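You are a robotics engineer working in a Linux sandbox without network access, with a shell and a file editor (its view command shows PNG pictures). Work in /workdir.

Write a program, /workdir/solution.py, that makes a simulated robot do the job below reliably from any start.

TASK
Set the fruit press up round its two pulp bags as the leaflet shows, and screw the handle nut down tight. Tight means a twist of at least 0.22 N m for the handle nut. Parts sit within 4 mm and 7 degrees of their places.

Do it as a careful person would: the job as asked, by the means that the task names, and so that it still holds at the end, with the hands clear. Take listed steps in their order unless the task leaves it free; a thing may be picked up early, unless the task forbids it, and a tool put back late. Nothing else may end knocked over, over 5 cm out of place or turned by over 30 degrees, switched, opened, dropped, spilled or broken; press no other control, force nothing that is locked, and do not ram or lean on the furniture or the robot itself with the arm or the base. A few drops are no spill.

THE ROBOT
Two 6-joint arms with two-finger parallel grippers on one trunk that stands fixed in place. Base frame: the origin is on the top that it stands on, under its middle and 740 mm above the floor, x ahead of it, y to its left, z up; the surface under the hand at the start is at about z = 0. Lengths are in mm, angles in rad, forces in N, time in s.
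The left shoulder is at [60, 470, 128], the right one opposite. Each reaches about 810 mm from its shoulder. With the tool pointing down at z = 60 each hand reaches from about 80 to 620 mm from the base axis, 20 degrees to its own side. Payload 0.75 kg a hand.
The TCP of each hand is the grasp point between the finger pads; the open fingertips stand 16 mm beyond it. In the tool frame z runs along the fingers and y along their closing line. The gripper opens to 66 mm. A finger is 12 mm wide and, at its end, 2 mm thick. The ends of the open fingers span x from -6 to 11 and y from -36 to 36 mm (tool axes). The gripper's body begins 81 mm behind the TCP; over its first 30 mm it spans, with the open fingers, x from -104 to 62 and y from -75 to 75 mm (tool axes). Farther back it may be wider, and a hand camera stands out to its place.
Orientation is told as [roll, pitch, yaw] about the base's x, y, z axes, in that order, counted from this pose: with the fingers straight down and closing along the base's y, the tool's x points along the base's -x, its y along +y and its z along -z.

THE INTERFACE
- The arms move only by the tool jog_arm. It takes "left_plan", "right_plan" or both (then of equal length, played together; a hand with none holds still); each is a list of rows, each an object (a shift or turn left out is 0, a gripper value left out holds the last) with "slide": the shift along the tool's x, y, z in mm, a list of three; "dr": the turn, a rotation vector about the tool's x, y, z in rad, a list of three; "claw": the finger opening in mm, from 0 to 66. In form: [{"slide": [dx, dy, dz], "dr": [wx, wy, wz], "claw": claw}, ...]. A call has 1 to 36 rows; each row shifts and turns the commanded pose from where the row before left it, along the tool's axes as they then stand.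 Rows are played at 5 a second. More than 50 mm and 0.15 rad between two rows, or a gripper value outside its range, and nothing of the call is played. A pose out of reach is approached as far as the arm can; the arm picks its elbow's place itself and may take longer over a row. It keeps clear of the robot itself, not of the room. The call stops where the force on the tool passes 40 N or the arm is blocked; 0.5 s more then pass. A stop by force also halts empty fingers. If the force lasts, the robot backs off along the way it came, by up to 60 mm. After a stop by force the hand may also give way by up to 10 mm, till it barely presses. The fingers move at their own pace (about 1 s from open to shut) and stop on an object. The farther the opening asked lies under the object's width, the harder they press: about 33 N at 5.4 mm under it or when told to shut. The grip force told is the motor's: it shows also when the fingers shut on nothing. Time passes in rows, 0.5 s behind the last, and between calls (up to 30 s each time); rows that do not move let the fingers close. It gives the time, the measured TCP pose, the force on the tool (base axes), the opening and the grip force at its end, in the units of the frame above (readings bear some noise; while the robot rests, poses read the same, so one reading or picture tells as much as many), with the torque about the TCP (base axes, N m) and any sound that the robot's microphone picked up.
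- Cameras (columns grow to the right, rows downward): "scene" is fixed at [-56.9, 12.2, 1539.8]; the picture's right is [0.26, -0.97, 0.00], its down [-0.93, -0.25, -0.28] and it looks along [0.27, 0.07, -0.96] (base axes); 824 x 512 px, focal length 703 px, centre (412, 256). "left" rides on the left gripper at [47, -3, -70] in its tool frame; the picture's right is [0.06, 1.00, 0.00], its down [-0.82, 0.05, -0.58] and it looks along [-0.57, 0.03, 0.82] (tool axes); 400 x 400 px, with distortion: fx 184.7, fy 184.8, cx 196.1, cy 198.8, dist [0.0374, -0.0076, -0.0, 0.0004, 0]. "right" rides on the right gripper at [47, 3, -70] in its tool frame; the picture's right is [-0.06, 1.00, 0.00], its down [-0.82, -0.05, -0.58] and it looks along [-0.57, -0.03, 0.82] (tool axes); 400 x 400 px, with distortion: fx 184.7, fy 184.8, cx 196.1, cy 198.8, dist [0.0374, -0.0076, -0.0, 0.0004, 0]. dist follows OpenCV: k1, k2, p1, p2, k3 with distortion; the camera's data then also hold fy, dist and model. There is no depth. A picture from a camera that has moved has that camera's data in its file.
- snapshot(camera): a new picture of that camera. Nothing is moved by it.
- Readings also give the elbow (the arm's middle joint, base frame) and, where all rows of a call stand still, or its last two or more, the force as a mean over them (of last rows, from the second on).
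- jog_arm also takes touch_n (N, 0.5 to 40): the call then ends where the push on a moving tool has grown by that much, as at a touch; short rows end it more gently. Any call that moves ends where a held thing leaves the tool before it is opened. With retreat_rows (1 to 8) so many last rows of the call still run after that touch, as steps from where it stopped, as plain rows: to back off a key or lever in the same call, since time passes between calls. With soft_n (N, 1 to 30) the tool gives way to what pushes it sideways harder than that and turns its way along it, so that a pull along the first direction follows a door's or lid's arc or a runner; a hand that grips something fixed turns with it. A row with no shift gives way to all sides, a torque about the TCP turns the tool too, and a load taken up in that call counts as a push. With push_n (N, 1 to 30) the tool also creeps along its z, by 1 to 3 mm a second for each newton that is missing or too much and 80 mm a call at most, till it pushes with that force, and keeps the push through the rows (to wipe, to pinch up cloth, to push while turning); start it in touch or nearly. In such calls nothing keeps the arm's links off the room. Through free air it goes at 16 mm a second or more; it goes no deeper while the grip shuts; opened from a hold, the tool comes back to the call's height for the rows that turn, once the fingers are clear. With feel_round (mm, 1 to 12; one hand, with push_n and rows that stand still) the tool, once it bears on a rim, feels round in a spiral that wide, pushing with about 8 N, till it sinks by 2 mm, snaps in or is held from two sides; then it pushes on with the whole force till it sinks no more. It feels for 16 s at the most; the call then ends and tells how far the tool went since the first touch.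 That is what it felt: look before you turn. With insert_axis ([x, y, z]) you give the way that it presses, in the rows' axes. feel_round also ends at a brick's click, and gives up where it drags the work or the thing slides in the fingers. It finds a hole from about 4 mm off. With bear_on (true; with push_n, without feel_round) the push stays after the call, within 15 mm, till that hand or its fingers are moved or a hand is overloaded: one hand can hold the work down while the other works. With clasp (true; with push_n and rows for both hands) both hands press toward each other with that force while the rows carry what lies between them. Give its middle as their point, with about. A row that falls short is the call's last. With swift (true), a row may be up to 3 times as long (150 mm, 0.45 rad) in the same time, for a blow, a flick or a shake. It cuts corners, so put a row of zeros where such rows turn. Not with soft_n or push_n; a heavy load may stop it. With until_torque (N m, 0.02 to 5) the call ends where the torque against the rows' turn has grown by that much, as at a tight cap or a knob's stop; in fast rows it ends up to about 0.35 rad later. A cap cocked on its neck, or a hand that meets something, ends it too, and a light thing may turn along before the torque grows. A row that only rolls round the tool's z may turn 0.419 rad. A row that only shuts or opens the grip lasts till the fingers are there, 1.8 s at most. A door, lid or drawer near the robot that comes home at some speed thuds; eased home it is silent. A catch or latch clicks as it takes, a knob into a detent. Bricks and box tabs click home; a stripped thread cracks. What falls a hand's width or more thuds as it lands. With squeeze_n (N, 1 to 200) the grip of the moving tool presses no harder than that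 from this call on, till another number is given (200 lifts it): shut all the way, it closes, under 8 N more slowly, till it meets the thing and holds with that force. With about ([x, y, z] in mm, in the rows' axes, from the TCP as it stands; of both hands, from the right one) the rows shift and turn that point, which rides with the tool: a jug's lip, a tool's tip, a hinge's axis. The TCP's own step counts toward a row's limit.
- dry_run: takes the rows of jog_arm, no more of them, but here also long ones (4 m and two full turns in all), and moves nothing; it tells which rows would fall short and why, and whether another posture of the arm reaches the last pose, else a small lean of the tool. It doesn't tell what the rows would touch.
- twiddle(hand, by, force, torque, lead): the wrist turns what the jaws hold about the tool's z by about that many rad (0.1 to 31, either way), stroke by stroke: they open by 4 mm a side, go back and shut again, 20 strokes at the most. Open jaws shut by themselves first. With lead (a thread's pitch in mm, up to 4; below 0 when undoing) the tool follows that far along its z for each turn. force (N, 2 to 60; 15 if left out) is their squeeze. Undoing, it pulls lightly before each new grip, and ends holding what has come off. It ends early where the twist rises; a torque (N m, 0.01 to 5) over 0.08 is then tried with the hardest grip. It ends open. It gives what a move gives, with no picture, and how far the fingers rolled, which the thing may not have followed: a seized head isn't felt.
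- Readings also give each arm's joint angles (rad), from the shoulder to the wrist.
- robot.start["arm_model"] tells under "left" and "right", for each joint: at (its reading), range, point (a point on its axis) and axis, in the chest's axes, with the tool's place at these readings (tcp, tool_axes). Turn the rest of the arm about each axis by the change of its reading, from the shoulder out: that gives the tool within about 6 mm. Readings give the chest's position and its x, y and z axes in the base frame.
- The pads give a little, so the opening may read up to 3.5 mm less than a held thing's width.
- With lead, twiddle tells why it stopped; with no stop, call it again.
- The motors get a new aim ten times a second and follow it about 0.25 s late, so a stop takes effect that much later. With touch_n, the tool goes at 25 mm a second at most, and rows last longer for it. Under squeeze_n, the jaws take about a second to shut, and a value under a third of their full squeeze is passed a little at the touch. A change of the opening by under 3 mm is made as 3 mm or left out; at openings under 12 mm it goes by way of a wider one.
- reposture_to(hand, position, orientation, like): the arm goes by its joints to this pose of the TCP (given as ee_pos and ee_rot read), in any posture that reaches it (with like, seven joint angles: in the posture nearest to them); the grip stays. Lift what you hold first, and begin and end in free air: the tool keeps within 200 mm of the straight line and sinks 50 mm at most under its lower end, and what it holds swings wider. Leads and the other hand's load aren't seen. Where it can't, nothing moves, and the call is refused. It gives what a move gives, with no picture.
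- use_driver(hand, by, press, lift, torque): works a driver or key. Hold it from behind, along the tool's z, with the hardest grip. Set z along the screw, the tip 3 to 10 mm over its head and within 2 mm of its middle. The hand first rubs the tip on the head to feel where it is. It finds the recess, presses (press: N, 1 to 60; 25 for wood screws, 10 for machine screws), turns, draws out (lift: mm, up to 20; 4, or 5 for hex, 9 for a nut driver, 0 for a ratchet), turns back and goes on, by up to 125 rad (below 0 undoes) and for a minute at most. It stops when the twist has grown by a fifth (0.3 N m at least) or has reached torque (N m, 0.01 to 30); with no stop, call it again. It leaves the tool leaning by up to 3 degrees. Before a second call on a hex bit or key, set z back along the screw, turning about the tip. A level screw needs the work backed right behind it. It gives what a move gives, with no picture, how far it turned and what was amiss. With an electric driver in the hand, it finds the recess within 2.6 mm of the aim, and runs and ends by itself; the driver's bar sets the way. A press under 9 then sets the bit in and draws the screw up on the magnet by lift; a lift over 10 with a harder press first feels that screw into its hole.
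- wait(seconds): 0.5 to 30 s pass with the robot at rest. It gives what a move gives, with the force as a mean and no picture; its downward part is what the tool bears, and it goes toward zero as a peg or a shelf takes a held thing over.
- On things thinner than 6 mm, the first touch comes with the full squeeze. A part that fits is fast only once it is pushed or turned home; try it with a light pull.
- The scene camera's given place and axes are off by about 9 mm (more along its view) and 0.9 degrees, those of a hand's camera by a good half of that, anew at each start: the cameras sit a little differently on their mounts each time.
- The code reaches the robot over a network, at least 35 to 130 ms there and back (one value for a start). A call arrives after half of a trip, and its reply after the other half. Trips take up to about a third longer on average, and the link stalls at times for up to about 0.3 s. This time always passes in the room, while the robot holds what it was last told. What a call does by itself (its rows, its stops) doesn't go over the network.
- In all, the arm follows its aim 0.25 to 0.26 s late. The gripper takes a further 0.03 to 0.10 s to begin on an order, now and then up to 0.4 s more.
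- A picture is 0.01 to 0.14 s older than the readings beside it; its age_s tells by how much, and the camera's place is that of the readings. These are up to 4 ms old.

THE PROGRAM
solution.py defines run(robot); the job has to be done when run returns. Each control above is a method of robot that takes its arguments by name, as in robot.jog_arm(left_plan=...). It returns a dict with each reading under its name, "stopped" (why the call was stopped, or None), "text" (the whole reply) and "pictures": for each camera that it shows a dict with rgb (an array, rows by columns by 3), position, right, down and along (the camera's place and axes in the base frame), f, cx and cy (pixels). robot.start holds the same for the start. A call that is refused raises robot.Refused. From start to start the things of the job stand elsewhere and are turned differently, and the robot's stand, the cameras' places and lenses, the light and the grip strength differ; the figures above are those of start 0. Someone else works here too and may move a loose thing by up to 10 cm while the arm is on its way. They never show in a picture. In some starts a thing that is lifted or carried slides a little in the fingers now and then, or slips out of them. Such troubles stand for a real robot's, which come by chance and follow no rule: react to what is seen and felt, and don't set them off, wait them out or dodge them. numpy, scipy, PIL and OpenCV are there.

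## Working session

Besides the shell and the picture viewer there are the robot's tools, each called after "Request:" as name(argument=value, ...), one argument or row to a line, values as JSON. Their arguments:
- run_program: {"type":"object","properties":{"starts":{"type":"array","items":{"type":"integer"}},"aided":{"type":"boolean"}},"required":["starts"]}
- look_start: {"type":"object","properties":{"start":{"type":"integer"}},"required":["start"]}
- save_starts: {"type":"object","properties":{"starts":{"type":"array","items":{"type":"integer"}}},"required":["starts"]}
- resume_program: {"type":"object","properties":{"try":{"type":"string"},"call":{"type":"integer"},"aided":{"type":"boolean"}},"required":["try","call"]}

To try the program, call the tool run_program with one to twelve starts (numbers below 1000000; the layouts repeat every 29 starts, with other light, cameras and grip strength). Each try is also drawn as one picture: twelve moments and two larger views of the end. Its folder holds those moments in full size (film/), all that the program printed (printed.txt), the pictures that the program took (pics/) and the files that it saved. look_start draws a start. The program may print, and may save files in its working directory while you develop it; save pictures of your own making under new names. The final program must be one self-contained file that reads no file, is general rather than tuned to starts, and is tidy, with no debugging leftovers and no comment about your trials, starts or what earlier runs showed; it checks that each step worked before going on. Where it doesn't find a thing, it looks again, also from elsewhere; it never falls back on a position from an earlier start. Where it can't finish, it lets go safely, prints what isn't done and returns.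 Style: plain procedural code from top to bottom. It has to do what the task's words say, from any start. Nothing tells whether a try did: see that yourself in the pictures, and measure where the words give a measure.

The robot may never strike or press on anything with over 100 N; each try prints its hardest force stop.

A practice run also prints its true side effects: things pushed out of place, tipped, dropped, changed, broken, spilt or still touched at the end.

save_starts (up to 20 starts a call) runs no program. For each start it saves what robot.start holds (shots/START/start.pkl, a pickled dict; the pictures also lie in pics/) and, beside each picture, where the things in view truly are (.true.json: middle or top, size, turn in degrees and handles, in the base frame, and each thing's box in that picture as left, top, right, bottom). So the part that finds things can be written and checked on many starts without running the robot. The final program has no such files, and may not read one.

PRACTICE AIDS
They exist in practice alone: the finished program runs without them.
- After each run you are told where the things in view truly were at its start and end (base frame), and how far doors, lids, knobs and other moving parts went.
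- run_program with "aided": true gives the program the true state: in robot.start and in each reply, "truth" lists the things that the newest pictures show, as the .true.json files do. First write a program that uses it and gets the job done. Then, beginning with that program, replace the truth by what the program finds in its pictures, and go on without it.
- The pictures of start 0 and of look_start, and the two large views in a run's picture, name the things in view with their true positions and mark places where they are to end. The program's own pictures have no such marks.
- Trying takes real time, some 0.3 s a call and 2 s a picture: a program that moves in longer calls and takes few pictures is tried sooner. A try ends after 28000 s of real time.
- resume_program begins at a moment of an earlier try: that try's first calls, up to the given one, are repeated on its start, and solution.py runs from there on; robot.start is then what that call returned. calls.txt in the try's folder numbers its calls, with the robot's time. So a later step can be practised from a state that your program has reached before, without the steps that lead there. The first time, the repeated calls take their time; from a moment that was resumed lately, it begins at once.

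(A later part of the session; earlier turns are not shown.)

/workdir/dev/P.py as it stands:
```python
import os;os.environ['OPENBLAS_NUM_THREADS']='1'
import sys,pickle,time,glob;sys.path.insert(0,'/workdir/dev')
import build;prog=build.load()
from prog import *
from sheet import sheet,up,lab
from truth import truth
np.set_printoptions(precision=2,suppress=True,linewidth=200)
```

```bash
cd /workdir && cat src/90_handle.py src/95_nut.py src/99_run.py; cat dev/trailer.py dev/hooks.py
```

```text
# ---------------------------------------------------------------- picking and placing

SQUEEZE = {"bag": 15}
IN_HAND_DOUBT = spread(2.5, 1, 2.5, 1.5, 3, 1.5)
FIXED_DOUBT = spread(0.15, 0.15, 0.15, 0.05, 0.05, 0.1)
SEATED_DOUBT = spread(0.4, 0.4, 0.3, 0.3, 0.3, 0.4)


def make_way(w, move):
    """Parks the free arm if it stands where the working one has to go."""
    other = other_arm(w, move.arm)
    swept = cKDTree(arm_skin(move.arm, holder_postures(move), move.opening))
    if clearance(swept, other, other.joints, other.opening) < 19:
        travel(w, other, PARKED)


def locate(w, arm, thing):
    """Finds the thing afresh in a picture from the hand that is about to take it."""
    view, expected = look(w, arm), thing.pose
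    trials = [make_thing(w, thing.kind, pose, resting_doubt(pose, 4, 5, 0.7))
              for pose in (look_alikes(w, thing.kind, expected) if upright(expected) else [expected])]
    others = [item for item in w.things if item is not thing]
    for trial in trials:
        for spans in ((8, 5), (3, 2)):
            adjust([view], [trial], others + [trial], spans, free_views=False)
        trial.merit = trial.support * filling([view], trial, others)[0]
    if trials[0].merit < max(0.25, max(trial.merit for trial in trials) - 0.15):
        w.things = others
        raise RuntimeError(f"a {thing.kind} is no longer as it was")
    thing.pose, thing.support, thing.merit = trials[0].pose, trials[0].support, trials[0].merit


def take_hold(w, move):
    """Looks at the thing from close by, goes in and shuts the fingers on it."""
    arm, thing = move.arm, move.thing
    locate(w, arm, thing)
    tool = thing.pose @ move.grip
    glide(w, arm, tool @ shift(z=-min(32, 12 + move.width)), 14)
    glide(w, arm, tool, 7)
    settle(w, arm, tool, 1.2)
    set_fingers(w, arm, 0, squeeze_n=SQUEEZE.get(thing.kind, 200))


def let_go(w, arm, opening):
    if arm.load:
        arm.load.held, arm.load = False, None
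    set_fingers(w, arm, opening)
    glide(w, arm, arm.tool @ shift(z=-55), 9)


def pick(w, move):
    arm, thing = move.arm, move.thing
    take_hold(w, move)
    if not move.width - 6 < arm.opening < move.width + 3:
        let_go(w, arm, move.opening)
        raise RuntimeError(f"the grip on a {thing.kind} missed")
    thing.held, arm.load, arm.grip, arm.held_width = True, thing, inv(move.grip), arm.opening
    lifted = shift(z=LIFT) @ arm.tool
    glide(w, arm, lifted, 8)
    settle(w, arm, lifted, 4)


def press_parts(w):
    """The base and all that is in the press, as fixed marks for the cameras."""
    marks = [thing for thing in w.things if thing.kind == "base" or thing.placed]
    for thing in marks:
        thing.doubt = FIXED_DOUBT if thing.kind == "base" else SEATED_DOUBT
    return marks + [make_thing(w, "spindle", marks[0].pose, FIXED_DOUBT)]


def fit_to_press(w, views, thing, span, carrier=None):
    """Fits the thing in views that are themselves fitted to the press."""
    marks = press_parts(w)
    poses = [mark.pose for mark in marks]
    for spans in ((span, 0.6 * span), (2.5, 2)):
        adjust(views, [thing] + marks, w.things, spans, carrier)
        for mark, pose in zip(marks, poses):
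            mark.pose = pose


def seek_load(w, arm, view):
    """Finds a load that has sagged or turned in the fingers."""
    thing, pads = arm.load, arm.tool @ shift(*PAD_CENTRE)
    trials = []
    for sag, degrees, _ in corners((0, -6), (0, -8, 8, -16, 16, -26, 26), [0]):
        pose = shift(z=sag) @ pads @ turn(Y, degrees * DEG) @ inv(pads) @ arm.tool @ arm.grip
        trial = make_thing(w, thing.kind, pose, thing.doubt)
        scene = [trial if item is thing else item for item in w.things]
        adjust([view], [trial], scene, (9, 5, 2.5), free_views=False)
        trials.append((trial.support * filling([view], trial, scene)[0] - abs(degrees) / 300, trial.pose))
    thing.pose = max(trials, key=lambda trial: trial[0])[1]


def measure_load(w, arm, watcher, span):
    """Measures how the load sits in the fingers, against the press."""
    views = [look(w, camera) for camera in (arm, watcher) if camera]
    thing, axes = arm.load, inv(arm.grip) @ shift(*PAD_CENTRE)
    thing.doubt = twists(axes) @ IN_HAND_DOUBT
    fit_to_press(w, views, thing, span, views[0])
    if thing.support < 0.3:
        views = [look(w, camera) for camera in (arm, watcher) if camera]
        seek_load(w, arm, views[0])
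        fit_to_press(w, views, thing, 5, views[0])
    arm.grip = inv(arm.tool) @ thing.pose


def foot_points(arm):
    shape = arm.load.shape
    return apply(arm.grip, corners(*np.c_[shape.low, shape.high][:2] * 0.8, [0]))


def bring_over(w, move, station, watcher):
    """Holds the load at the station, as the cameras see it."""
    arm = move.arm
    for attempt in range(3):
        settle(w, arm, station @ inv(arm.grip), 1.5, foot_points(arm))
        measure_load(w, arm, watcher, 5)
        if misfit(arm.tool, station @ inv(arm.grip), foot_points(arm)) < 3:
            break
    settle(w, arm, station @ inv(arm.grip), 0.9, foot_points(arm))


def height_over(thing, seat):
    return thing.pose[Z, 3] - seat[Z, 3]


def jiggle(w, arm):
    """Shakes the load a little sideways and about its upright, to let it drop into its place."""
    pose, phase = arm.load.pose, np.linspace(0, 1, 34)[1:]
    swell = np.sin(np.pi * phase) ** 0.7
    poses = (shift(*(5 * swell * [np.cos(8 * np.pi * phase), np.sin(8 * np.pi * phase)])) @ pose
             @ turn(Z, 2.5 * DEG * swell * np.sin(5 * np.pi * phase)))
    drive(w, arm, solve_joints(arm, poses @ inv(arm.grip)), 5)


def lower(w, arm, seat):
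    """Lowers the load to its seat in short steps; tells whether it got there."""
    owed, jiggles = 0.0, 0
    while height_over(arm.load, seat) > 0.3:
        height = height_over(arm.load, seat)
        if owed > 3.5 and height < 3:
            break
        if owed > 6:
            if jiggles == 2:
                return False
            jiggles, step = jiggles + 1, 0
            jiggle(w, arm)
        else:
            step = min(height + 1.2, 9, 9 - owed)
            aside = np.clip(0.5 * (seat - arm.load.pose)[:2, 3], -1, 1)
            glide(w, arm, shift(*aside, -step) @ arm.tool, 3)
        owed = max(0, owed + step - height + height_over(arm.load, seat))
    return True


def put(w, move, watcher):
    arm = move.arm
    travel(w, arm, solve_joints(arm, move.stations[0] @ inv(arm.grip)))
    measure_load(w, arm, watcher, 10)
    settle(w, arm, move.stations[0] @ inv(arm.grip), 2 if move.final else 6, foot_points(arm))
    for attempt in range(4):
        glide(w, arm, move.stations[-1] @ inv(arm.grip), 6)
        bring_over(w, move, move.stations[-1], watcher)
        if lower(w, arm, move.seat):
            return let_go(w, arm, move.opening)
    raise RuntimeError(f"a {move.thing.kind} does not go down into its place")


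def check_seat(w, move):
    """Looks whether the thing sits in its place, and marks it as placed if so."""
    thing, views = move.thing, [look(w, arm) for arm in w.arms]
    thing.pose, thing.doubt = move.seat, spread(1.2, 1.2, 1, 1.2, 1.2, 1.5)
    fit_to_press(w, views, thing, 5)
    error = pose_step(inv(move.seat) @ thing.pose)
    thing.placed = (thing.support > 0.25 and filling(views, thing, w.things)[0] > 0.6
                    and norm(error[:3]) < 4 and norm(error[3:]) < 7 * DEG)
    if not thing.placed:
        raise RuntimeError(f"a {thing.kind} does not sit right")


def carry_out(w, move):
    arm, thing, watcher = move.arm, move.thing, None
    make_way(w, move)
    travel(w, arm, holder_postures(move)[0], move.opening)
    if move.stations is None:
        take_hold(w, move)
        let_go(w, arm, move.opening)
    else:
        vantage = plan_watch(w, move) if move.final else None
        if vantage is not None and go(w, other_arm(w, arm), vantage, WIDE_OPEN):
            watcher = other_arm(w, arm)
        pick(w, move)
        put(w, move, watcher)
    if move.final:
        check_seat(w, move)
    else:
        thing.pose, thing.regrips = move.seat, thing.regrips + 1


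# ---------------------------------------------------------------- screwing the nut down

HUB_WIDTH, OVER_HANDLES, PITCH, LOOSE = 35.0, 23.0, 2.0, 52.0
NOTCH = 5 * DEG
# Twists in N m, as the motors tell them: the one aimed at, and the least that is taken as tight.
TIGHT, TIGHT_ENOUGH = 0.45, 0.36


def hub_grip(tilt, roll):
    """A tool pose that holds the nut's hub above its handles, in the nut's frame."""
    tool = leaning(0, tilt, roll)
    pad, tips = apply(tool, PAD_CENTRE + (0, 0, 3))[0], apply(tool, corners((-1, 9), [0], [16]))
    return shift(-pad[X], -pad[Y], OVER_HANDLES - tips[:, Z].min()) @ tool


def hub_tools(w, wrench, azimuths, heights):
    return w.tray @ turn(Z, azimuths) @ shift(z=heights) @ wrench.grip


def plan_strokes(w, nut):
    """The arm, grip and falling azimuths that give a long, easy stroke round the spindle."""
    room, best, choice = make_room(w, [nut]), 0, None
    for arm in w.arms:
        ahead = inv(w.tray) @ arm.stand
        azimuths = np.arctan2(-ahead[Y, 3], -ahead[X, 3]) + NOTCH * np.arange(15, -16, -1)
        for tilt, roll in corners(range(10, 61, 5), (0, 180), [0])[:, :2] * DEG:
            wrench = Record(arm=arm, grip=hub_grip(tilt, roll))
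            tools = hub_tools(w, wrench, azimuths[:, None], height_over(nut, w.tray) + np.array([-15, 15]))
            easy = rate(room, arm, tools, np.full(len(tools), LOOSE), None) < 3
            span = min(np.argmin(np.r_[half, False]) for half in (easy[15:], easy[15::-1])) - 1
            if span * np.cos(tilt) > best:
                best, choice = span * np.cos(tilt), wrench
                wrench.azimuths = azimuths[15 - span:16 + span]
    if choice is None:
        raise RuntimeError("no hand can turn the nut")
    return choice


def hub_azimuth(w, wrench):
    """The azimuth that the hand has got to."""
    middle = wrench.azimuths.mean()
    return middle + wrap(heading(inv(w.tray) @ wrench.arm.tool @ inv(wrench.grip)) - middle)


def grip_hub(w, wrench, nut):
    """Looks how far down the nut is, and takes its hub at the beginning of a stroke."""
    arm = wrench.arm
    nut.placed, nut.doubt = False, spread(0.5, 0.5, 1.5, 1, 1, 10)
    fit_to_press(w, [look(w, arm)], nut, 6)
    nut.placed = True
    settle(w, arm, hub_tools(w, wrench, wrench.azimuths[0], height_over(nut, w.tray)), 1.6)
    set_fingers(w, arm, 0, squeeze_n=200)
    if abs(arm.opening - HUB_WIDTH) > 4:
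        raise RuntimeError("the grip on the nut's hub missed")


def turn_hub(w, wrench, nut, azimuths, pace, **options):
    """Turns the nut through these azimuths, bearing lightly on it; tells whether the twist rose."""
    arm, start = wrench.arm, hub_azimuth(w, wrench)
    heights = height_over(nut, w.tray) - 1.5 + PITCH * (azimuths - start) / (2 * np.pi)
    stop = drive(w, arm, solve_joints(arm, hub_tools(w, wrench, azimuths, heights)), pace, **options)
    turned = hub_azimuth(w, wrench) - start
    nut.pose = nut.pose @ turn(Z, turned) @ shift(z=PITCH * turned / (2 * np.pi))
    return bool(stop) or arm.torque[Z] > 0.2


def tighten(w, wrench):
    """Turns on in small steps until the nut is tight; returns the greatest twist."""
    arm, peak = wrench.arm, 0.0
    for _ in range(14):
        glide(w, arm, w.tray @ turn(Z, -3.5 * DEG) @ inv(w.tray) @ arm.tool, 8)
        peak = max(peak, arm.torque[Z])
        if peak > TIGHT or (peak > TIGHT_ENOUGH and arm.torque[Z] < peak - 0.1):
            break
    return peak


def swing_back(w, wrench, nut):
    """Lets go of the hub and takes the open fingers back over the handles."""
    set_fingers(w, wrench.arm, LOOSE)
    azimuths = np.linspace(hub_azimuth(w, wrench), wrench.azimuths[0], 25)[1:]
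    heights = height_over(nut, w.tray) + np.minimum(6, 1.5 * np.minimum(range(2, 26), range(23, -1, -1)))
    drive(w, wrench.arm, solve_joints(wrench.arm, hub_tools(w, wrench, azimuths, heights)), 44)


def screw_down(w):
    """Runs the nut down to the washer stroke by stroke, and tightens it."""
    nut, washer = of_kind(w, "nut")[0], of_kind(w, "washer")[0]
    wrench = plan_strokes(w, nut)
    arm, snug = wrench.arm, False
    first = hub_tools(w, wrench, wrench.azimuths[0], height_over(nut, w.tray))
    travel(w, other_arm(w, arm), PARKED)
    travel(w, arm, solve_joints(arm, shift(z=28) @ first), LOOSE)
    glide(w, arm, first, 7)
    for _ in range(40):
        grip_hub(w, wrench, nut)
        gap = height_over(nut, washer.pose) - washer.shape.high[Z]
        if snug and tighten(w, wrench) > TIGHT_ENOUGH:
            let_go(w, arm, LOOSE)
            if gap > 3:
                raise RuntimeError("the nut binds before it is down")
            return
        snug = not snug and turn_hub(w, wrench, nut, wrench.azimuths[1:], 44 if gap > 2.2 else 26,
                                     until_torque=0.25 if gap > 2.2 else 0.15)
        swing_back(w, wrench, nut)
    raise RuntimeError("the nut does not get tight")


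# ---------------------------------------------------------------- the job

def set_aside(w, move):
    """Takes a load that has not found its place back to the table."""
    arm, thing = move.arm, move.thing
    if move.final and norm(thing.pose[:2, 3] - move.seat[:2, 3]) < 15:
        for station in move.stations[::-1]:
            if height_over(thing, station) < 0:
                glide(w, arm, station @ inv(arm.grip), 5)
    elif thing.pose[Z, 3] < LIFT:
        glide(w, arm, shift(z=LIFT) @ arm.tool, 8)
    measure_load(w, arm, None, 10)
    room, grips = room_round(w, arm), inv(arm.grip)[None]
    spots, prices = free_spots(thing.shape, stances(thing.kind, thing.shape)[move.stance], room)
    prices += strain(reach(arm, spots @ grips)) + norm((spots - thing.pose)[:, :3, 3], axis=1) / 300
    for (spot,) in cheapest(prices, 200):
        tools = pick_tools(shift(z=5) @ spots[spot], grips)
        if rate(room, arm, tools, np.array([move.opening]), thing.kind)[0] < 8:
            move.seat, move.stations, move.final = spots[spot], shift(z=OVER_TABLE) @ spots[spot], False
            return put(w, move, None)
    raise RuntimeError(f"there is no room to set a {thing.kind} down")


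def free_hands(w):
    """Sets down what a hand holds, and draws the hands back from whatever they are close to."""
    for arm in w.arms:
        if arm.load:
            set_aside(w, w.move)
        elif clearance(make_room(w), arm, arm.joints, arm.opening) < 12:
            let_go(w, arm, min(max(arm.opening + GAPE, 20), WIDE_OPEN))


def next_kind(w):
    """The first kind in the leaflet's order that is not all in place."""
    for kind in STEPS:
        if sum(thing.placed for thing in of_kind(w, kind)) < KINDS[kind].count:
            return kind
    return None


def work_on(w):
    """Carries on with the job from where it stands, to its end or to the next mishap."""
    free_hands(w)
    find_again(w, middle_of(w.move.thing) if w.move else None)
    while next_kind(w):
        w.move = None
        if next_kind(w) in missing(w):
            raise RuntimeError(f"a {next_kind(w)} is not to be found")
        w.move = plan_fetch(w, next_kind(w)) or plan_move(w, next_kind(w))
        carry_out(w, w.move)
    w.move = None
    screw_down(w)


def assemble(w):
    """Does the job, trying again after mishaps as long as that gets it further; tells if it is done."""
    placed, fruitless = 0, 0
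    while fruitless < 6:
        try:
            work_on(w)
            return True
        except (RuntimeError, w.robot.Refused) as mishap:
            print(f"Mishap: {mishap}.")
        before, placed = placed, sum(thing.placed for thing in w.things)
        fruitless = 1 if placed > before else fruitless + 1
    return False


def withdraw(w):
    """Leaves the hands empty and clear of the press."""
    try:
        free_hands(w)
        for arm in w.arms:
            go(w, arm, PARKED)
    except (RuntimeError, w.robot.Refused) as mishap:
        print(f"The hands could not withdraw: {mishap}.")


def run(robot):
    w = make_world(robot)
    rise_from_start(w)
    map_table(w, survey(w, swing))
    w.tray = of_kind(w, "base")[0].pose @ shift(z=49)
    done = assemble(w)
    withdraw(w)
    if done:
        print("The press is set up and its nut is tight.")
    else:
        left = [kind for kind in STEPS
                if sum(thing.placed for thing in of_kind(w, kind)) < KINDS[kind].count]
        print(f"Not done: {''.join(f'placing the {kind}, ' for kind in left)}tightening the nut.")


# ================================================================ DEV ONLY
import pickle as _pk, time as _tm, os as _os, traceback as _tb, sys as _sys
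np.set_printoptions(precision=2, suppress=True, linewidth=220)
_D = Record(calls=0, time=0.0, cpu0=_tm.process_time(), log=None, n=0)


def say(*a):
    print(f"[{_D.calls} {_D.time:.0f}s]", *a, flush=True)


class _Proxy:
    def __init__(s, robot):
        s.r, s.start, s.Refused = robot, robot.start, getattr(robot, "Refused", Exception)
        s.put("start", {}, robot.start)

    def put(s, name, kw, reply):
        _D.time = reply.get("time", _D.time)
        if _D.log is None:
            return
        r = dict(reply)
        r["pictures"] = {c: dict(p, rgb=cv2.imencode(".png", np.asarray(p["rgb"], np.uint8))[1])
                         for c, p in (r.get("pictures") or {}).items()}
        _pk.dump((name, kw, r), _D.log); _D.log.flush()

    def __getattr__(s, name):
        def call(**kw):
            reply = getattr(s.r, name)(**kw)
            _D.calls += 1
            s.put(name, kw, reply)
            return reply
        return call


def save_state(w, tag):
    if _D.log is None:
        return
    d = dict(vars(w))
    for k in ("robot", "shapes", "grips", "fixtures"):
        d.pop(k)
    shapes = [t.shape for t in w.things]
    for t in w.things:
        t.shape = None
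    _pk.dump(d, open(f"state_{tag}.pkl", "wb"))
    for t, s in zip(w.things, shapes):
        t.shape = s


def load_state(path, robot):
    w = Record(robot=robot, fixtures=fixtures(), shapes={k: e.make() for k, e in KINDS.items()},
               **_pk.load(open(path, "rb")))
    w.grips = {k: make_grips(k, w.shapes[k]) for k in GRIPS}
    for t in w.things:
        t.shape = w.shapes[t.kind]
    return w


def _hook(name, after=None, before=None):
    if name not in globals():
        return
    f = globals()[name]

    def g(*a, **k):
        if before:
            before(*a, **k)
        r = f(*a, **k)
        if after:
            after(r, *a, **k)
        return r
    globals()[name] = g


_hook("map_table", lambda r, w, v: say("map", len(w.things), "cpu %.0f" % (_tm.process_time() - _D.cpu0),
      " ".join("%s %.2f" % (t.kind[:2], t.merit) for t in w.things if t.merit < 0.4)))
#HOOKS
_run = run


def run(robot, record=True):
    _D.log = open("log.pkl", "wb") if record else None
    try:
        _run(_Proxy(robot))
    except Exception:
        say("CRASH", _tb.format_exc()[-600:])
    say("END cpu %.0f" % (_tm.process_time() - _D.cpu0), "MB", __import__("resource").getrusage(0).ru_maxrss // 1024)
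_T = Record(f=None)


def tr(*a):
    if _T.f is None:
        _T.f = open("trace.txt", "w") if _D.log else _sys.stdout
    print(f"[{_D.calls} {_D.time:.0f}]", *a, file=_T.f, flush=True)


def _d(a, b):
    s = pose_step(inv(a) @ b)
    return "(%.1f %.1f %.1f | %.1f %.1f %.1f)" % (*s[:3], *(s[3:] / DEG))


def _plan0(w, kind):
    _D.n += 1
    save_state(w, "%02d_%s_c%d" % (_D.n, kind, _D.calls))


def _plan1(m, w, kind):
    tr("==== MOVE", _D.n, m.thing.kind, m.arm.name, "final" if m.final else "turn" if m.stations is None else "regrip",
       "tilt %.0f w %.0f" % (np.arccos(-m.grip[2, 2]) / DEG, m.width), "from", m.thing.pose[:2, 3].round(), "to", m.seat[:2, 3].round(),
       "cpu %.0f" % (_tm.process_time() - _D.cpu0))


_hook("plan_move", _plan1, _plan0)
_hook("locate", lambda r, w, a, t: tr("locate", _d(_T.p, t.pose), "sup %.2f merit %.2f n %d" % (t.support, t.merit, t.points_seen)),
      lambda w, a, t: setattr(_T, "p", t.pose))
_hook("fit_to_press", lambda r, w, v, t, s, c=None: tr("fit" if c else "CHECK", _d(_T.p, t.pose), "sup %.2f n %d" % (t.support, t.points_seen),
      "views", *["%.2f/%d" % (x.support, x.points_seen) + _d(tool_pose(x.arm, x.joints) @ x.arm.mount, x.pose) for x in v]),
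      lambda w, v, t, s, c=None: setattr(_T, "p", t.pose))
_hook("check_seat", lambda r, w, m: tr("seated", _d(m.seat, m.thing.pose)))
_hook("settle", lambda r, w, a, tool, *p: tr("settle %d calls" % (_D.calls - _T.c), "%.1f" % misfit(a.tool, tool, p[1] if len(p) > 1 else np.array([[4, 0, 16.]]))),
      lambda *a: setattr(_T, "c", _D.calls))
_hook("glide", lambda r, w, a, tool, *p: tr("   glide %.0f" % norm((_T.g - tool)[:3, 3]), "err", ((a.tool @ inv(tool) @ _T.f0(a, tool)) - _T.f0(a, tool))[:3, 3].round(1), "F", a.force, "Tz %.2f" % a.torque[2]),
      lambda w, a, *p: setattr(_T, "g", a.tool))
_T.f0 = lambda a, tool: tool @ a.grip if a.load else tool
_hook("set_fingers", lambda r, w, a, o, **k: tr("fingers", o, "->", a.opening))
_hook("go", lambda r, w, a, g, *o: tr("travel", r, a.name, "err %.1f" % norm((a.tool - tool_pose(a, g))[:3, 3])))
_hook("find_route", lambda r, *a: tr("   route", None if r is None else "%d pts mingap %.0f" % (len(r[1]), r[1].min())))
_hook("lower", lambda r, w, a, seat: tr("lower", r, _d(seat, a.load.pose)))
_hook("jiggle", lambda r, w, a: tr("jiggle z", a.load.pose[2, 3].round(1)))

_hook("work_on", None, lambda w: (tr("RECOVER"), save_state(w, "rec_c%d" % _D.calls)))
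_hook("screw_down", None, lambda w: (tr("==== SCREW"), save_state(w, "screw_c%d" % _D.calls)))
_hook("plan_fetch", lambda m, w, k: m and (tr("FETCH"), _plan1(m, w, k)))
_hook("grip_hub", lambda r, w, wr, nut: tr("hub h %.1f" % height_over(nut, w.tray), "sup %.2f" % nut.support))
_hook("turn_hub", lambda r, w, wr, *a, **k: tr("stroke", r, "az %.0f" % ((hub_azimuth(w, wr) - wr.azimuths[0]) / DEG), "T", wr.arm.torque, "F", wr.arm.force))
_hook("tighten", lambda r, w, wr: say("tighten %.2f" % r))
_hook("jog", lambda r, *a, **k: r and tr("STOP", r))
_hook("seek_load", lambda r, w, a, v: tr("seek", _d(a.tool @ a.grip, a.load.pose)))
_hook("filling", lambda r, v, t, s: _sys._getframe(2).f_code.co_name == "check_seat" and tr("fill %.2f" % r[0]))
_hook("update_map", lambda r, w, v, a: tr("update_map", len(v), "views; missing", missing(w), " ".join("%s %.2f%s" % (t.kind[:2], t.merit, "" if upright(t.pose) else "L") for t in loose_things(w))))
_hook("look_closely", lambda r, w, t: tr("closely", t.merit, t.pose[:3]))
```

```bash
cd /workdir && ls runs | tail -30; ls runs/017_start16; cat runs/017_start16/printed.txt; df -h . | tail -1; nproc; cat dev/logs.py dev/surv.py | head -120
```

```text
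011_start12
011_start13
011_start3
011_start4
011_start6
011_start8
012_start0
012_start3
012_start4
012_start6
013_start3
014_start14
014_start15
014_start3
014_start4
014_start6
015_start14
016_start14
017_start1
017_start16
017_start18
017_start19
017_start20
017_start22
017_start23
017_start24
017_start25
017_start26
017_start27
017_start28
calls.txt
film
film.png
log.pkl
pics
printed.txt
solution.py
state_01_floor_c53.pkl
state_02_bag_c80.pkl
state_03_bag_c102.pkl
state_04_bag_c120.pkl
state_05_stave_c144.pkl
state_06_stave_c168.pkl
state_07_stave_c193.pkl
state_08_stave_c231.pkl
state_09_stave_c243.pkl
state_10_stave_c267.pkl
state_11_stave_c291.pkl
state_12_stave_c314.pkl
state_13_stave_c323.pkl
state_14_stave_c351.pkl
state_15_stave_c394.pkl
state_16_stave_c421.pkl
state_17_hoop_c449.pkl
state_18_board_c479.pkl
state_19_board_c515.pkl
state_20_block_c543.pkl
state_21_block_c564.pkl
state_22_block_c592.pkl
state_23_block_c610.pkl
state_24_plate_c636.pkl
state_25_washer_c661.pkl
state_26_washer_c685.pkl
state_27_washer_c710.pkl
state_28_nut_c738.pkl
state_29_nut_c765.pkl
state_rec_c1002.pkl
state_rec_c236.pkl
state_rec_c316.pkl
state_rec_c359.pkl
state_rec_c53.pkl
state_rec_c670.pkl
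state_rec_c693.pkl
state_rec_c750.pkl
state_rec_c961.pkl
state_rec_c974.pkl
state_rec_c982.pkl
state_rec_c989.pkl
state_screw_c1004.pkl
state_screw_c785.pkl
state_screw_c963.pkl
state_screw_c976.pkl
state_screw_c984.pkl
state_screw_c991.pkl
trace.txt
[53 127s] map 22 cpu 40 ba 0.34 le 0.37 wa 0.37
Mishap: a stave is no longer as it was.
Mishap: a stave is no longer as it was.
Mishap: a stave slipped out of the left hand.
Mishap: a washer slipped out of the right hand.
Mishap: a washer slipped out of the right hand.
Mishap: a nut slipped out of the right hand.
[860 1640s] tighten 0.10
[917 1753s] tighten 0.09
Mishap: the grip on the nut's hub missed.
Mishap: the grip on the nut's hub missed.
Mishap: the grip on the nut's hub missed.
Mishap: the grip on the nut's hub missed.
Mishap: the grip on the nut's hub missed.
Mishap: the grip on the nut's hub missed.
Not done: tightening the nut.
[1012 1952s] END cpu 102 MB 270
/dev/vda        252G  4.6G   77G   6% /
2
from surv import *
def readlog(d,pics=False):
    f=open(glob.glob(f'/workdir/runs/{d}/log.pkl')[0],'rb');L=[]
    while True:
        try: n,kw,r=pickle.load(f)
        except EOFError: return L
        if pics:
            for p in r['pictures'].values(): p['rgb']=cv2.imdecode(p['rgb'],1)
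        L.append((n,kw,r))
def lags(d):
    L=readlog(d);out={}
    for h,s in (('left',-1),('right',1)):
        a=Record(sense=s,stand=shift(60,-470.*s,128),offsets=np.zeros(6));aim=rp(L[0][2],h);R=[]
        for i,(n,kw,r) in enumerate(L):
            if n!='jog_arm': continue
            path=[aim]
            for row in kw.get(h+'_plan',[]):
                aim=aim@step_pose(np.r_[row.get('slide',[0]*3),row.get('dr',[0]*3)]);path.append(aim)
            if r['stopped']: break
            R.append(Record(i=i,t=r['time'],moved=h+'_plan' in kw,c=solve_joints(a,np.array(path)),q=solve_joints(a,rp(r,h)),F=np.array(r[h+'_ft_force']),w=r[h+'_grip_width'],gf=r[h+'_gripper_force'],aim=aim,M=rp(r,h)))
        out[h]=R
    return out
def world_from(L):
    return make_world(Record(start=L[0][2]))
def views_from(w,L,idx=None):
    V=[]
    for i,(n,kw,r) in enumerate(L):
        if 'left_ee_pos' in r: take_readings(w,r)
        if n=='snapshot' and (idx is None or i in idx) and kw['camera']!='scene':
            a=w.arms[kw['camera']=='right'];v=make_view(w,a,r['pictures'][a.name]);v.i=i;V.append(v)
    return V
def state(d,n):
    return load_state(glob.glob(f'/workdir/runs/{d}/state_{n:02d}_*')[0],None)
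from P import *
def world(L):
    w=Record(shapes={k:v.make() for k,v in KINDS.items()},things=[],arms=[])
    for l,(name,s) in zip(L,(('left',-1),('right',1))):
        p=l['pic'];r=l['r']
        arm=Record(name=name,sense=s,stand=shift(60,-470.*s,128),offsets=np.zeros(6),errors=np.zeros(18),opening=66.,lens=Record(fx=p['f'],fy=p['fy'],cx=p['cx'],cy=p['cy'],k1=p['dist'][0],k2=p['dist'][1]))
        arm.told=Record(sense=s,stand=arm.stand,offsets=np.zeros(6),mount=inv(rp(r,name))@camera_pose(p));arm.mount=mount_from_fingers(arm,p['rgb'],r[name+'_grip_width'])
        rgb=p['rgb'][:150].reshape(-1,3).astype(np.float32);arm.white=np.median(rgb[likeness(['grey'],rgb,np.array([128,120,108.]))[0]>.3],0)
        w.arms.append(arm)
    return w
def rp(r,h):
    M=shift(*r[h+'_ee_pos']);M[:3,:3]=Rotation.from_euler('xyz',r[h+'_ee_rot']).as_matrix();return M@FINGERS_DOWN
def views(w,L,tags=('survey',)):
    V=[]
    for l in L:
        if l['tag'] in tags and l['cam']!='scene':
            for a in w.arms: a.joints=solve_joints(a.told,rp(l['r'],a.name));a.opening=l['r'][a.name+'_grip_width']
            V.append(make_view(w,w.arms[l['cam']=='right'],l['pic']))
    return V
def draw(v,things,f=2,box=None,mask=True):
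    im=v.rgb.copy()
    if mask: im[...,2][v.near<4000]=np.minimum(im[...,2][v.near<4000].astype(int)+50,255)
    x0,y0,x1,y1=box or (0,0,400,400);im=up(im[y0:y1,x0:x1],f)
    for t in things:
        p=edge_points(v,t,things)
        for u in project(v.lens,apply(inv(v.pose)@t.pose,p.points)): cv2.circle(im,tuple(np.round(((u-[x0,y0]+.5)*f-.5)*8).astype(int)),6,(0,255,255),-1,cv2.LINE_AA,3)
    return im
KIND={'press base':('base',90),'cage floor':('floor',90),'oak stave':('stave',90),'cage hoop':('hoop',90),'pulp bag':('bag',90),'half-moon board':('board',90),'press block':('block',90)}
def true_things(w,s,doubt=None):
    T=[]
    for t in truth(s):
        if t['name'] not in KIND: continue
        k,d=KIND[t['name']]
        pose=shift(t['centre'][0],t['centre'][1],max(0,t['foot_top_z'][0]))@turn(Z,(t['yaw']+d)*DEG)
        if k=='bag': pose=pose@shift(-0.75)
        if k=='base': pose=pose@shift(3.2)
        T.append(make_thing(w,k,pose,spread(.4,.4,.2,.01,.01,.5) if doubt is None else doubt))
    return T

def compare(w,s):
    T=true_things(w,s);T=[t for t in T if of_kind(w,t.kind)]
    A=np.array([th.pose[:3,3] for th in T]);B=np.array([min((x.pose[:3,3] for x in of_kind(w,th.kind)),key=lambda x:norm(x-th.pose[:3,3])) for th in T]);ok=norm(A-B,axis=1)<30;A=A[ok];B=B[ok]
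    off=np.eye(4);off[:3,:3]=Rotation.align_vectors(A-A.mean(0),B-B.mean(0))[0].as_matrix();off[:3,3]=A.mean(0)-off[:3,:3]@B.mean(0)
    out=[]
    for th in T:
        c=min(of_kind(w,th.kind),key=lambda x:norm((off@x.pose-th.pose)[:3,3]));d=inv(th.pose)@off@c.pose;P=KINDS[th.kind].period;out.append('%s %.1f/%.0f'%(th.kind[:2],norm(d[:3,3]),(heading(d)/DEG+P/2)%P-P/2))
    return 'n=%d scale %.2f%% '%(len(w.things),100*(np.sqrt(B.var(0).sum()/A.var(0).sum())-1))+' '.join(out)+'\n   merit '+' '.join('%s %.2f'%(t.kind[:2],t.merit) for t in w.things),off
```

View /workdir/runs/017_start16/film.png

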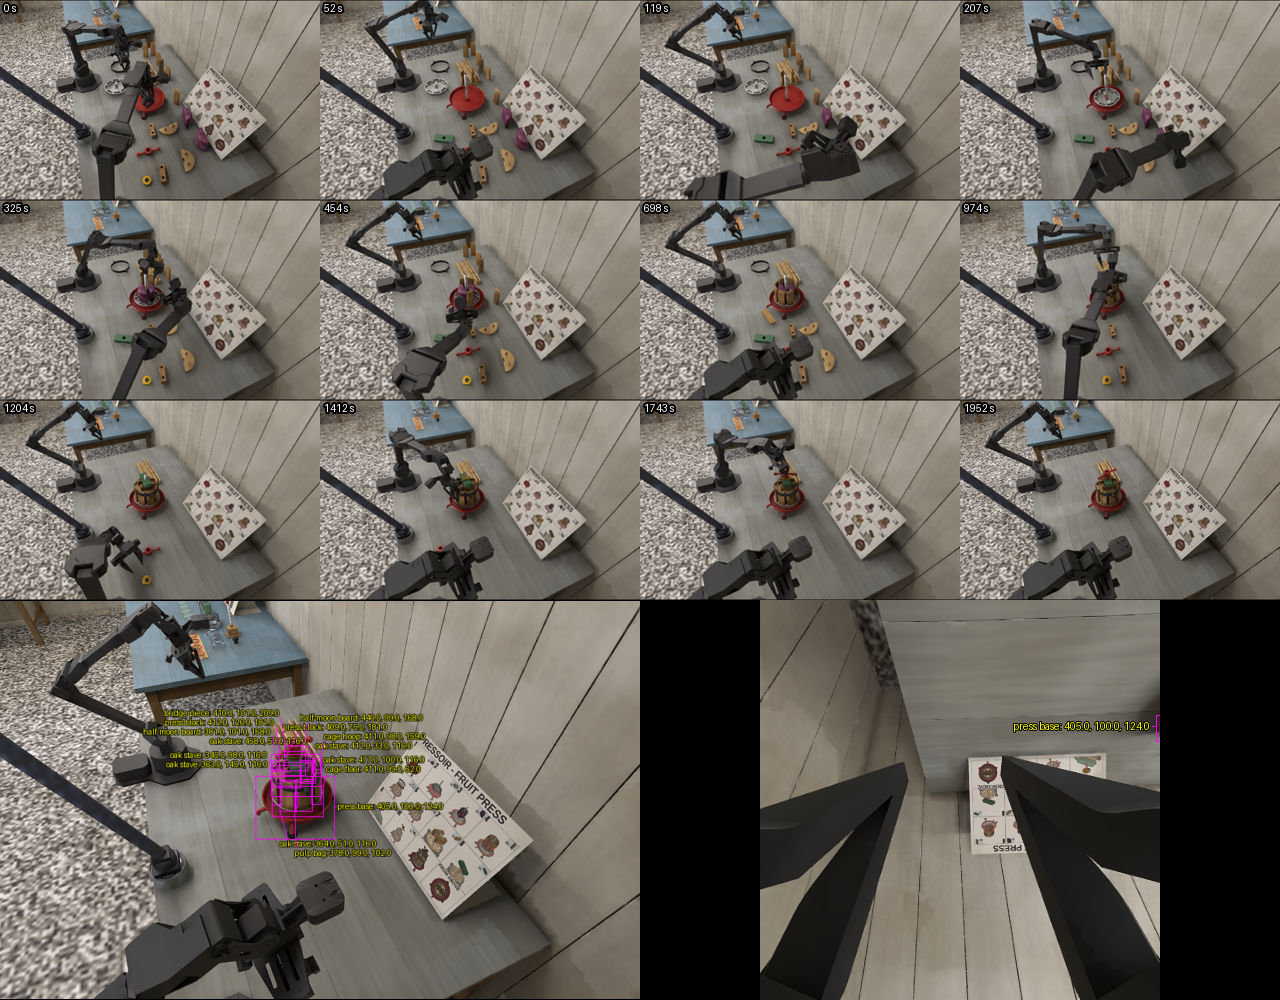

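```bash
cd /workdir && sed -n '/MOVE 28/,$p' runs/017_start16/trace.txt | grep -v glide | cut -c1-200 | head -150; ls runs/017_start16/pics | tail -30
```

```text
[738 1370] ==== MOVE 28 nut right final tilt 50 w 35 from [ 297. -221.] to [404. 103.] cpu 89
[738 1370]    route 39 pts mingap 35
[739 1374] travel True left err 1.0
[739 1374]    route 48 pts mingap 33
[740 1381] travel True right err 4.5
[740 1381]    route 35 pts mingap 37
[741 1386] travel True left err 1.7
[742 1386] locate (-2.8 0.2 -0.5 | 0.1 0.3 -0.3) sup 0.83 merit 0.82 n 695
[747 1391] settle 3 calls 1.1
[748 1392] fingers 0 -> 35.6
[749 1394] settle 0 calls 1.8
[749 1394]    route 57 pts mingap 14
[750 1397] RECOVER
[750 1397]    route 38 pts mingap 55
[751 1401] travel True right err 2.2
[751 1401]    route 23 pts mingap 35
[752 1404] travel True left err 3.5
[753 1404] travel True left err 0.0
[754 1404]    route 21 pts mingap 46
[755 1412] travel True left err 0.7
[756 1412]    route 44 pts mingap 34
[757 1418] travel True left err 1.3
[757 1418]    route 20 pts mingap 56
[758 1421] travel True right err 3.0
[759 1421]    route 19 pts mingap 59
[760 1426] travel True right err 2.0
[761 1426]    route 32 pts mingap 60
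[762 1431] travel True right err 2.9
[763 1431]    route 28 pts mingap 49
[764 1434] travel True right err 2.4
[765 1434] update_map 7 views; missing [] nu 0.72
[765 1434] ==== MOVE 29 nut right final tilt 50 w 35 from [ 166. -158.] to [404. 103.] cpu 91
[765 1434]    route 52 pts mingap 45
[766 1440] travel True right err 2.7
[766 1440]    route 35 pts mingap 37
[767 1445] travel True left err 3.9
[768 1445] locate (-2.0 -0.3 -0.1 | 0.0 0.7 -0.3) sup 0.77 merit 0.76 n 328
[770 1448] settle 0 calls 0.9
[771 1449] fingers 0 -> 35.6
[772 1451] settle 0 calls 3.7
[772 1451]    route 58 pts mingap 14
[773 1456] travel True right err 3.1
[775 1456] fit (0.9 0.3 1.5 | -1.0 1.4 0.5) sup 0.74 n 409 views 0.73/403(0.3 0.5 2.6 | -0.1 0.0 -0.0) 0.46/1087(0.0 -1.8 -0.2 | -0.2 -0.1 -0.0)
[776 1458] settle 1 calls 2.2
[777 1460] settle 0 calls 0.4
[779 1460] fit (0.6 0.3 0.5 | 0.4 -0.0 0.1) sup 0.66 n 388 views 0.62/507(0.4 1.2 2.4 | -0.1 0.2 0.0) 0.46/1072(-0.4 -1.6 -0.2 | -0.2 -0.0 0.0)
[779 1460] settle 0 calls 0.6
[781 1463] lower True (0.1 -0.5 -1.3 | 0.3 0.3 0.0)
[782 1464] fingers 46.0 -> 45.5
[785 1466] CHECK (0.3 -0.2 -2.3 | 0.2 1.0 -0.9) sup 0.28 n 340 views 0.42/1138(-0.7 -1.7 -0.5 | -0.2 0.0 -0.1) 0.54/562(0.3 0.4 1.7 | -0.2 0.1 -0.1)
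[785 1466] fill 0.89
[785 1466] seated (0.3 -0.2 -2.3 | 0.2 1.0 -0.9)
[785 1466] ==== SCREW
[785 1466]    route 45 pts mingap 41
[786 1471] travel True right err 1.7
[786 1471]    route 33 pts mingap 1
[788 1480] travel True left err 12.2
[790 1483] CHECK (0.2 0.9 0.4 | 0.8 -0.2 2.3) sup 0.19 n 264 views 0.47/880(-1.9 -0.7 0.3 | 0.0 0.2 0.3)
[791 1484] settle 1 calls 0.6
[792 1485] fingers 0 -> 35.3
[792 1485] hub h 192.6 sup 0.19
[793 1491] stroke False az -149 T [ 0.01 -0.07  0.05] F [-4.3  2.3 -2.7]
[794 1492] fingers 52.0 -> 52.5
[796 1497] CHECK (0.5 0.1 0.1 | -0.5 1.1 2.6) sup 0.19 n 235 views 0.40/1068(-1.4 -0.8 -0.3 | -0.1 0.1 0.0)
[797 1498] settle 1 calls 0.9
[798 1499] fingers 0 -> 35.6
[798 1499] hub h 191.8 sup 0.19
[799 1505] stroke False az -150 T [-0.01 -0.02  0.  ] F [-2.5  0.6 -3.8]
[800 1506] fingers 52.0 -> 51.5
[802 1511] CHECK (0.2 0.8 -1.6 | 0.2 -0.1 -2.9) sup 0.27 n 264 views 0.54/1103(-1.6 -0.7 0.3 | -0.0 0.1 0.1)
[803 1513] settle 1 calls 1.1
[804 1514] fingers 0 -> 35.6
[804 1514] hub h 189.4 sup 0.27
[805 1520] stroke False az -150 T [-0.03 -0.08  0.11] F [-5.6  4.1 -1.4]
[806 1521] fingers 52.0 -> 51.5
[808 1526] CHECK (1.0 -0.4 -4.8 | -0.7 -0.7 -3.7) sup 0.53 n 241 views 0.60/1081(-1.5 -0.5 -0.1 | 0.1 0.1 0.1)
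[809 1528] settle 1 calls 1.4
[810 1529] fingers 0 -> 35.6
[810 1529] hub h 183.7 sup 0.53
[811 1537] stroke False az -150 T [0.02 0.03 0.06] F [-4.4  2.9  1.1]
[812 1538] fingers 52.0 -> 51.5
[814 1543] CHECK (0.2 0.3 1.0 | 0.0 0.3 1.0) sup 0.48 n 296 views 0.53/978(-2.0 -0.2 -0.2 | 0.1 0.3 0.1)
[815 1544] settle 1 calls 1.2
[816 1546] fingers 0 -> 35.6
[816 1546] hub h 183.9 sup 0.48
[817 1555] stroke False az -150 T [ 0.05 -0.12  0.09] F [-2.8  1.7 -0.2]
[818 1556] fingers 52.0 -> 51.5
[820 1562] CHECK (-0.1 0.9 0.7 | -0.3 -2.2 2.3) sup 0.52 n 264 views 0.56/1068(-2.0 -1.0 -0.0 | 0.2 0.2 0.1)
[821 1563] settle 1 calls 0.8
[822 1564] fingers 0 -> 35.6
[822 1564] hub h 183.8 sup 0.52
[823 1572] stroke False az -150 T [0.11 0.13 0.02] F [-0.2 -0.5  5. ]
[824 1573] fingers 52.0 -> 51.5
[826 1578] CHECK (0.1 0.4 1.0 | -0.3 0.6 3.5) sup 0.51 n 284 views 0.56/1004(-2.2 -0.5 -0.3 | 0.1 0.3 0.1)
[827 1579] settle 1 calls 1.5
[828 1580] fingers 0 -> 35.6
[828 1580] hub h 184.0 sup 0.51
[829 1588] stroke False az -149 T [-0.03  0.02  0.11] F [-3.5  3.   1.8]
[830 1589] fingers 52.0 -> 52.5
[832 1594] CHECK (-0.2 -0.4 0.4 | 1.6 0.4 -6.7) sup 0.48 n 225 views 0.58/1087(-2.4 -1.0 -0.7 | -0.0 0.4 0.0)
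[839 1601] settle 7 calls 2.7
[840 1602] fingers 0 -> 34.6
[840 1602] hub h 183.5 sup 0.48
[841 1615] stroke True az -147 T [0.07 0.27 0.22] F [-3.1 -6.2 19.9]
[842 1616] fingers 52.0 -> 51.5
[844 1621] CHECK (-0.3 -0.2 0.5 | 1.3 -0.1 0.8) sup 0.36 n 234 views 0.39/1129(-2.3 -1.1 -0.5 | 0.1 0.4 -0.1)
[845 1622] settle 1 calls 0.8
[846 1623] fingers 0 -> 35.3
[846 1623] hub h 183.2 sup 0.36
[861 1642] fingers 52.0 -> 52.1
[863 1644] CHECK (0.1 0.4 0.5 | 0.2 -0.7 3.8) sup 0.36 n 260 views 0.48/1137(-2.3 -0.4 -0.6 | 0.2 0.5 -0.2)
[864 1645] settle 1 calls 0.3
[865 1647] fingers 0 -> 35.6
[865 1647] hub h 183.7 sup 0.36
[866 1655] stroke False az -150 T [-0.09  0.07  0.08] F [-3.8  2.   0.4]
[867 1656] fingers 52.0 -> 51.5
[869 1662] CHECK (-0.3 0.3 0.5 | -0.0 0.3 3.3) sup 0.35 n 263 views 0.32/1117(-2.1 -0.4 -0.7 | 0.1 0.5 -0.2)
[870 1663] settle 1 calls 0.6
[871 1664] fingers 0 -> 35.6
[871 1664] hub h 183.3 sup 0.35
[872 1672] stroke False az -150 T [-0.11 -0.04  0.09] F [-3.4  2.1  0.4]
[873 1673] fingers 52.0 -> 51.5
[875 1678] CHECK (-0.3 0.0 1.0 | 0.1 0.6 4.4) sup 0.36 n 282 views 0.39/1039(-2.4 -0.7 0.1 | 0.2 0.4 0.1)
[877 1680] settle 2 calls 1.3
[878 1681] fingers 0 -> 35.6
[878 1681] hub h 183.5 sup 0.36
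[879 1689] stroke False az -150 T [-0.04 -0.14  0.07] F [-4.5  4.   0.2]
[880 1690] fingers 52.0 -> 52.5
[882 1695] CHECK (-0.1 0.0 1.4 | -0.3 0.3 0.8) sup 0.37 n 268 views 0.38/1085(-2.2 -0.7 -0.5 | 0.2 0.4 -0.1)
[883 1696] settle 1 calls 0.8
[884 1698] fingers 0 -> 35.6
[884 1698] hub h 184.0 sup 0.37
[885 1705] stroke False az -150 T [0.02 0.04 0.08] F [-3.4  2.5 -0.7]
[886 1706] fingers 52.0 -> 52.5
[888 1712] CHECK (0.2 -0.1 0.6 | 0.2 -0.3 0.7) sup 0.39 n 245 views 0.46/1052(-2.6 -0.8 -0.5 | 0.1 0.5 -0.1)
[896 1719] settle 8 calls 3.4
[897 1720] fingers 0 -> 34.6
[897 1720] hub h 183.8 sup 0.39
[898 1729] STOP stopped in row 29 (left hand): the torque grew by the amount asked; the commanded pose is now the measured one
[898 1729] stroke True az -115 T [ 0.12  0.05 -0.11] F [0.9 0.6 5.4]
[899 1730] fingers 52.0 -> 51.5
[901 1734] CHECK (0.1 -0.1 0.1 | -0.1 -0.9 1.8) sup 0.37 n 243 views 0.37/1101(-2.7 -1.0 0.2 | 0.1 0.6 0.0)
[902 1735] settle 1 calls 0.8
[903 1737] fingers 0 -> 35.3
[903 1737] hub h 183.2 sup 0.37
[918 1754] fingers 52.0 -> 52.5
[920 1757] CHECK (-0.2 0.4 0.5 | -0.8 0.3 -1.9) sup 0.38 n 256 views 0.43/1098(-2.2 -0.5 0.2 | 0.1 0.4 -0.0)
[922 1759] settle 2 calls 1.8
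[923 1760] fingers 0 -> 35.6
[923 1760] hub h 183.8 sup 0.38
864_left.json
864_left.png
870_left.json
870_left.png
876_left.json
876_left.png
883_left.json
883_left.png
889_left.json
889_left.png
901_left.json
901_left.png
920_left.json
920_left.png
927_left.json
927_left.png
933_left.json
933_left.png
940_left.json
940_left.png
946_left.json
946_left.png
959_left.json
959_left.png
979_left.json
979_left.png
986_left.json
986_left.png
992_left.json
992_left.png
```

```bash
cd /workdir && python - <<'E'
import cv2,numpy as np,glob
d='runs/017_start16/pics/'
fs=sorted(glob.glob(d+'*.png'))
sel=[f for f in fs if int(f.split('/')[-1].split('_')[0]) in (742,768,778,779,784,785,789,807,813,883,946,992)]
print(sel)
ims=[cv2.putText(cv2.imread(f),f.split('/')[-1],(5,15),0,.5,(0,255,255)) for f in sel]
while len(ims)%4: ims.append(ims[0]*0)
cv2.imwrite('tmp/a.png',np.vstack([np.hstack(ims[i:i+4]) for i in range(0,len(ims),4)]))
E
sed -n '/\[923/,$p' runs/017_start16/trace.txt | grep -v glide | cut -c1-200 | head -60
```

```text
['runs/017_start16/pics/778_left.png', 'runs/017_start16/pics/779_right.png', 'runs/017_start16/pics/807_left.png', 'runs/017_start16/pics/883_left.png', 'runs/017_start16/pics/946_left.png', 'runs/017_start16/pics/992_left.png']
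[923 1760] fingers 0 -> 35.6
[923 1760] hub h 183.8 sup 0.38
[924 1768] stroke False az -149 T [-0.11 -0.07  0.11] F [-6.4  6.5  7.9]
[925 1769] fingers 52.0 -> 52.5
[927 1774] CHECK (0.0 0.2 0.5 | 0.7 -0.9 1.3) sup 0.27 n 298 views 0.35/1147(-2.2 -0.3 -0.7 | 0.2 0.4 -0.2)
[928 1776] settle 1 calls 0.8
[929 1777] fingers 0 -> 34.6
[929 1777] hub h 183.5 sup 0.27
[930 1786] stroke False az -149 T [0.03 0.14 0.05] F [-1.5  1.9  3.6]
[931 1788] fingers 52.0 -> 51.5
[933 1793] CHECK (-0.2 -0.5 0.8 | -0.0 0.6 1.9) sup 0.36 n 259 views 0.43/1085(-2.4 -1.2 0.0 | 0.1 0.4 0.1)
[941 1800] settle 8 calls 3.0
[942 1801] fingers 0 -> 35.3
[942 1801] hub h 183.4 sup 0.36
[943 1812] stroke False az -149 T [0.06 0.17 0.1 ] F [-0.4 -4.2 19.1]
[944 1813] fingers 52.0 -> 51.5
[946 1818] CHECK (-0.6 0.1 2.1 | -1.0 -0.4 -4.0) sup 0.35 n 282 views 0.45/1267(-1.1 -0.6 -0.7 | 0.2 0.1 0.0)
[954 1828] settle 8 calls 3.2
[955 1830] fingers 0 -> 34.0
[955 1830] hub h 184.7 sup 0.35
[956 1831] STOP stopped in row 3 (left hand): the torque grew by the amount asked; the commanded pose is now the measured one
[956 1831] stroke True az 2 T [-0.14 -0.05 -0.04] F [-0.7  2.5 -5.3]
[957 1832] fingers 52.0 -> 52.1
[959 1834] CHECK (-0.4 -0.4 1.5 | 0.8 0.6 -3.0) sup 0.05 n 273 views 0.11/1013(0.8 0.6 -1.6 | 0.0 0.2 0.7)
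[960 1835] settle 1 calls 0.6
[961 1836] fingers 0 -> 0.0
[961 1836] RECOVER
[962 1837] fingers 20 -> 20.1
[963 1841] ==== SCREW
[963 1841] travel True right err 3.3
[963 1841]    route 2 pts mingap 3
[964 1842] travel True left err 15.6
[966 1845] CHECK (0.2 0.3 0.5 | -0.2 -0.4 -1.4) sup 0.09 n 252 views 0.10/973(0.5 1.4 -1.3 | -0.0 0.1 0.4)
[967 1847] settle 1 calls 1.3
[968 1848] fingers 0 -> 31.4
[968 1848] hub h 186.7 sup 0.09
[969 1855] STOP stopped in row 23 (left hand): the held thing left the tool; the commanded pose is now the measured one
[969 1855] stroke True az -146 T [-0.05 -0.05  0.01] F [-0.8  0.1 -0.7]
[970 1856] fingers 52.0 -> 52.1
[972 1862] CHECK (0.0 -0.5 4.7 | 0.9 0.2 -7.6) sup 0.21 n 263 views 0.15/1027(1.0 1.9 -1.1 | 0.0 0.3 0.6)
[973 1863] settle 1 calls 0.4
[974 1864] fingers 0 -> 0.0
[974 1864] RECOVER
[975 1866] fingers 20 -> 19.8
[976 1869] ==== SCREW
[976 1869] travel True right err 3.3
[976 1869]    route 9 pts mingap 1
[977 1874] travel True left err 14.2
[979 1876] CHECK (-0.4 -0.5 -0.8 | 1.4 -0.9 0.3) sup 0.21 n 262 views 0.11/968(-0.4 -0.4 -0.2 | 0.0 0.2 0.0)
[981 1879] settle 2 calls 0.8
[982 1880] fingers 0 -> 0.0
[982 1880] RECOVER
[983 1882] fingers 20 -> 20.1
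[984 1885] ==== SCREW
[984 1885] travel True right err 3.3
[984 1885]    route 9 pts mingap 1
[985 1890] travel True left err 2.8
[987 1894] CHECK (-0.3 -0.3 -1.1 | -0.2 -0.3 0.5) sup 0.22 n 268 views 0.11/1017(-0.2 -0.8 -0.3 | 0.0 0.1 -0.0)
[988 1894] settle 1 calls 1.3
[989 1896] fingers 0 -> 0.0
```

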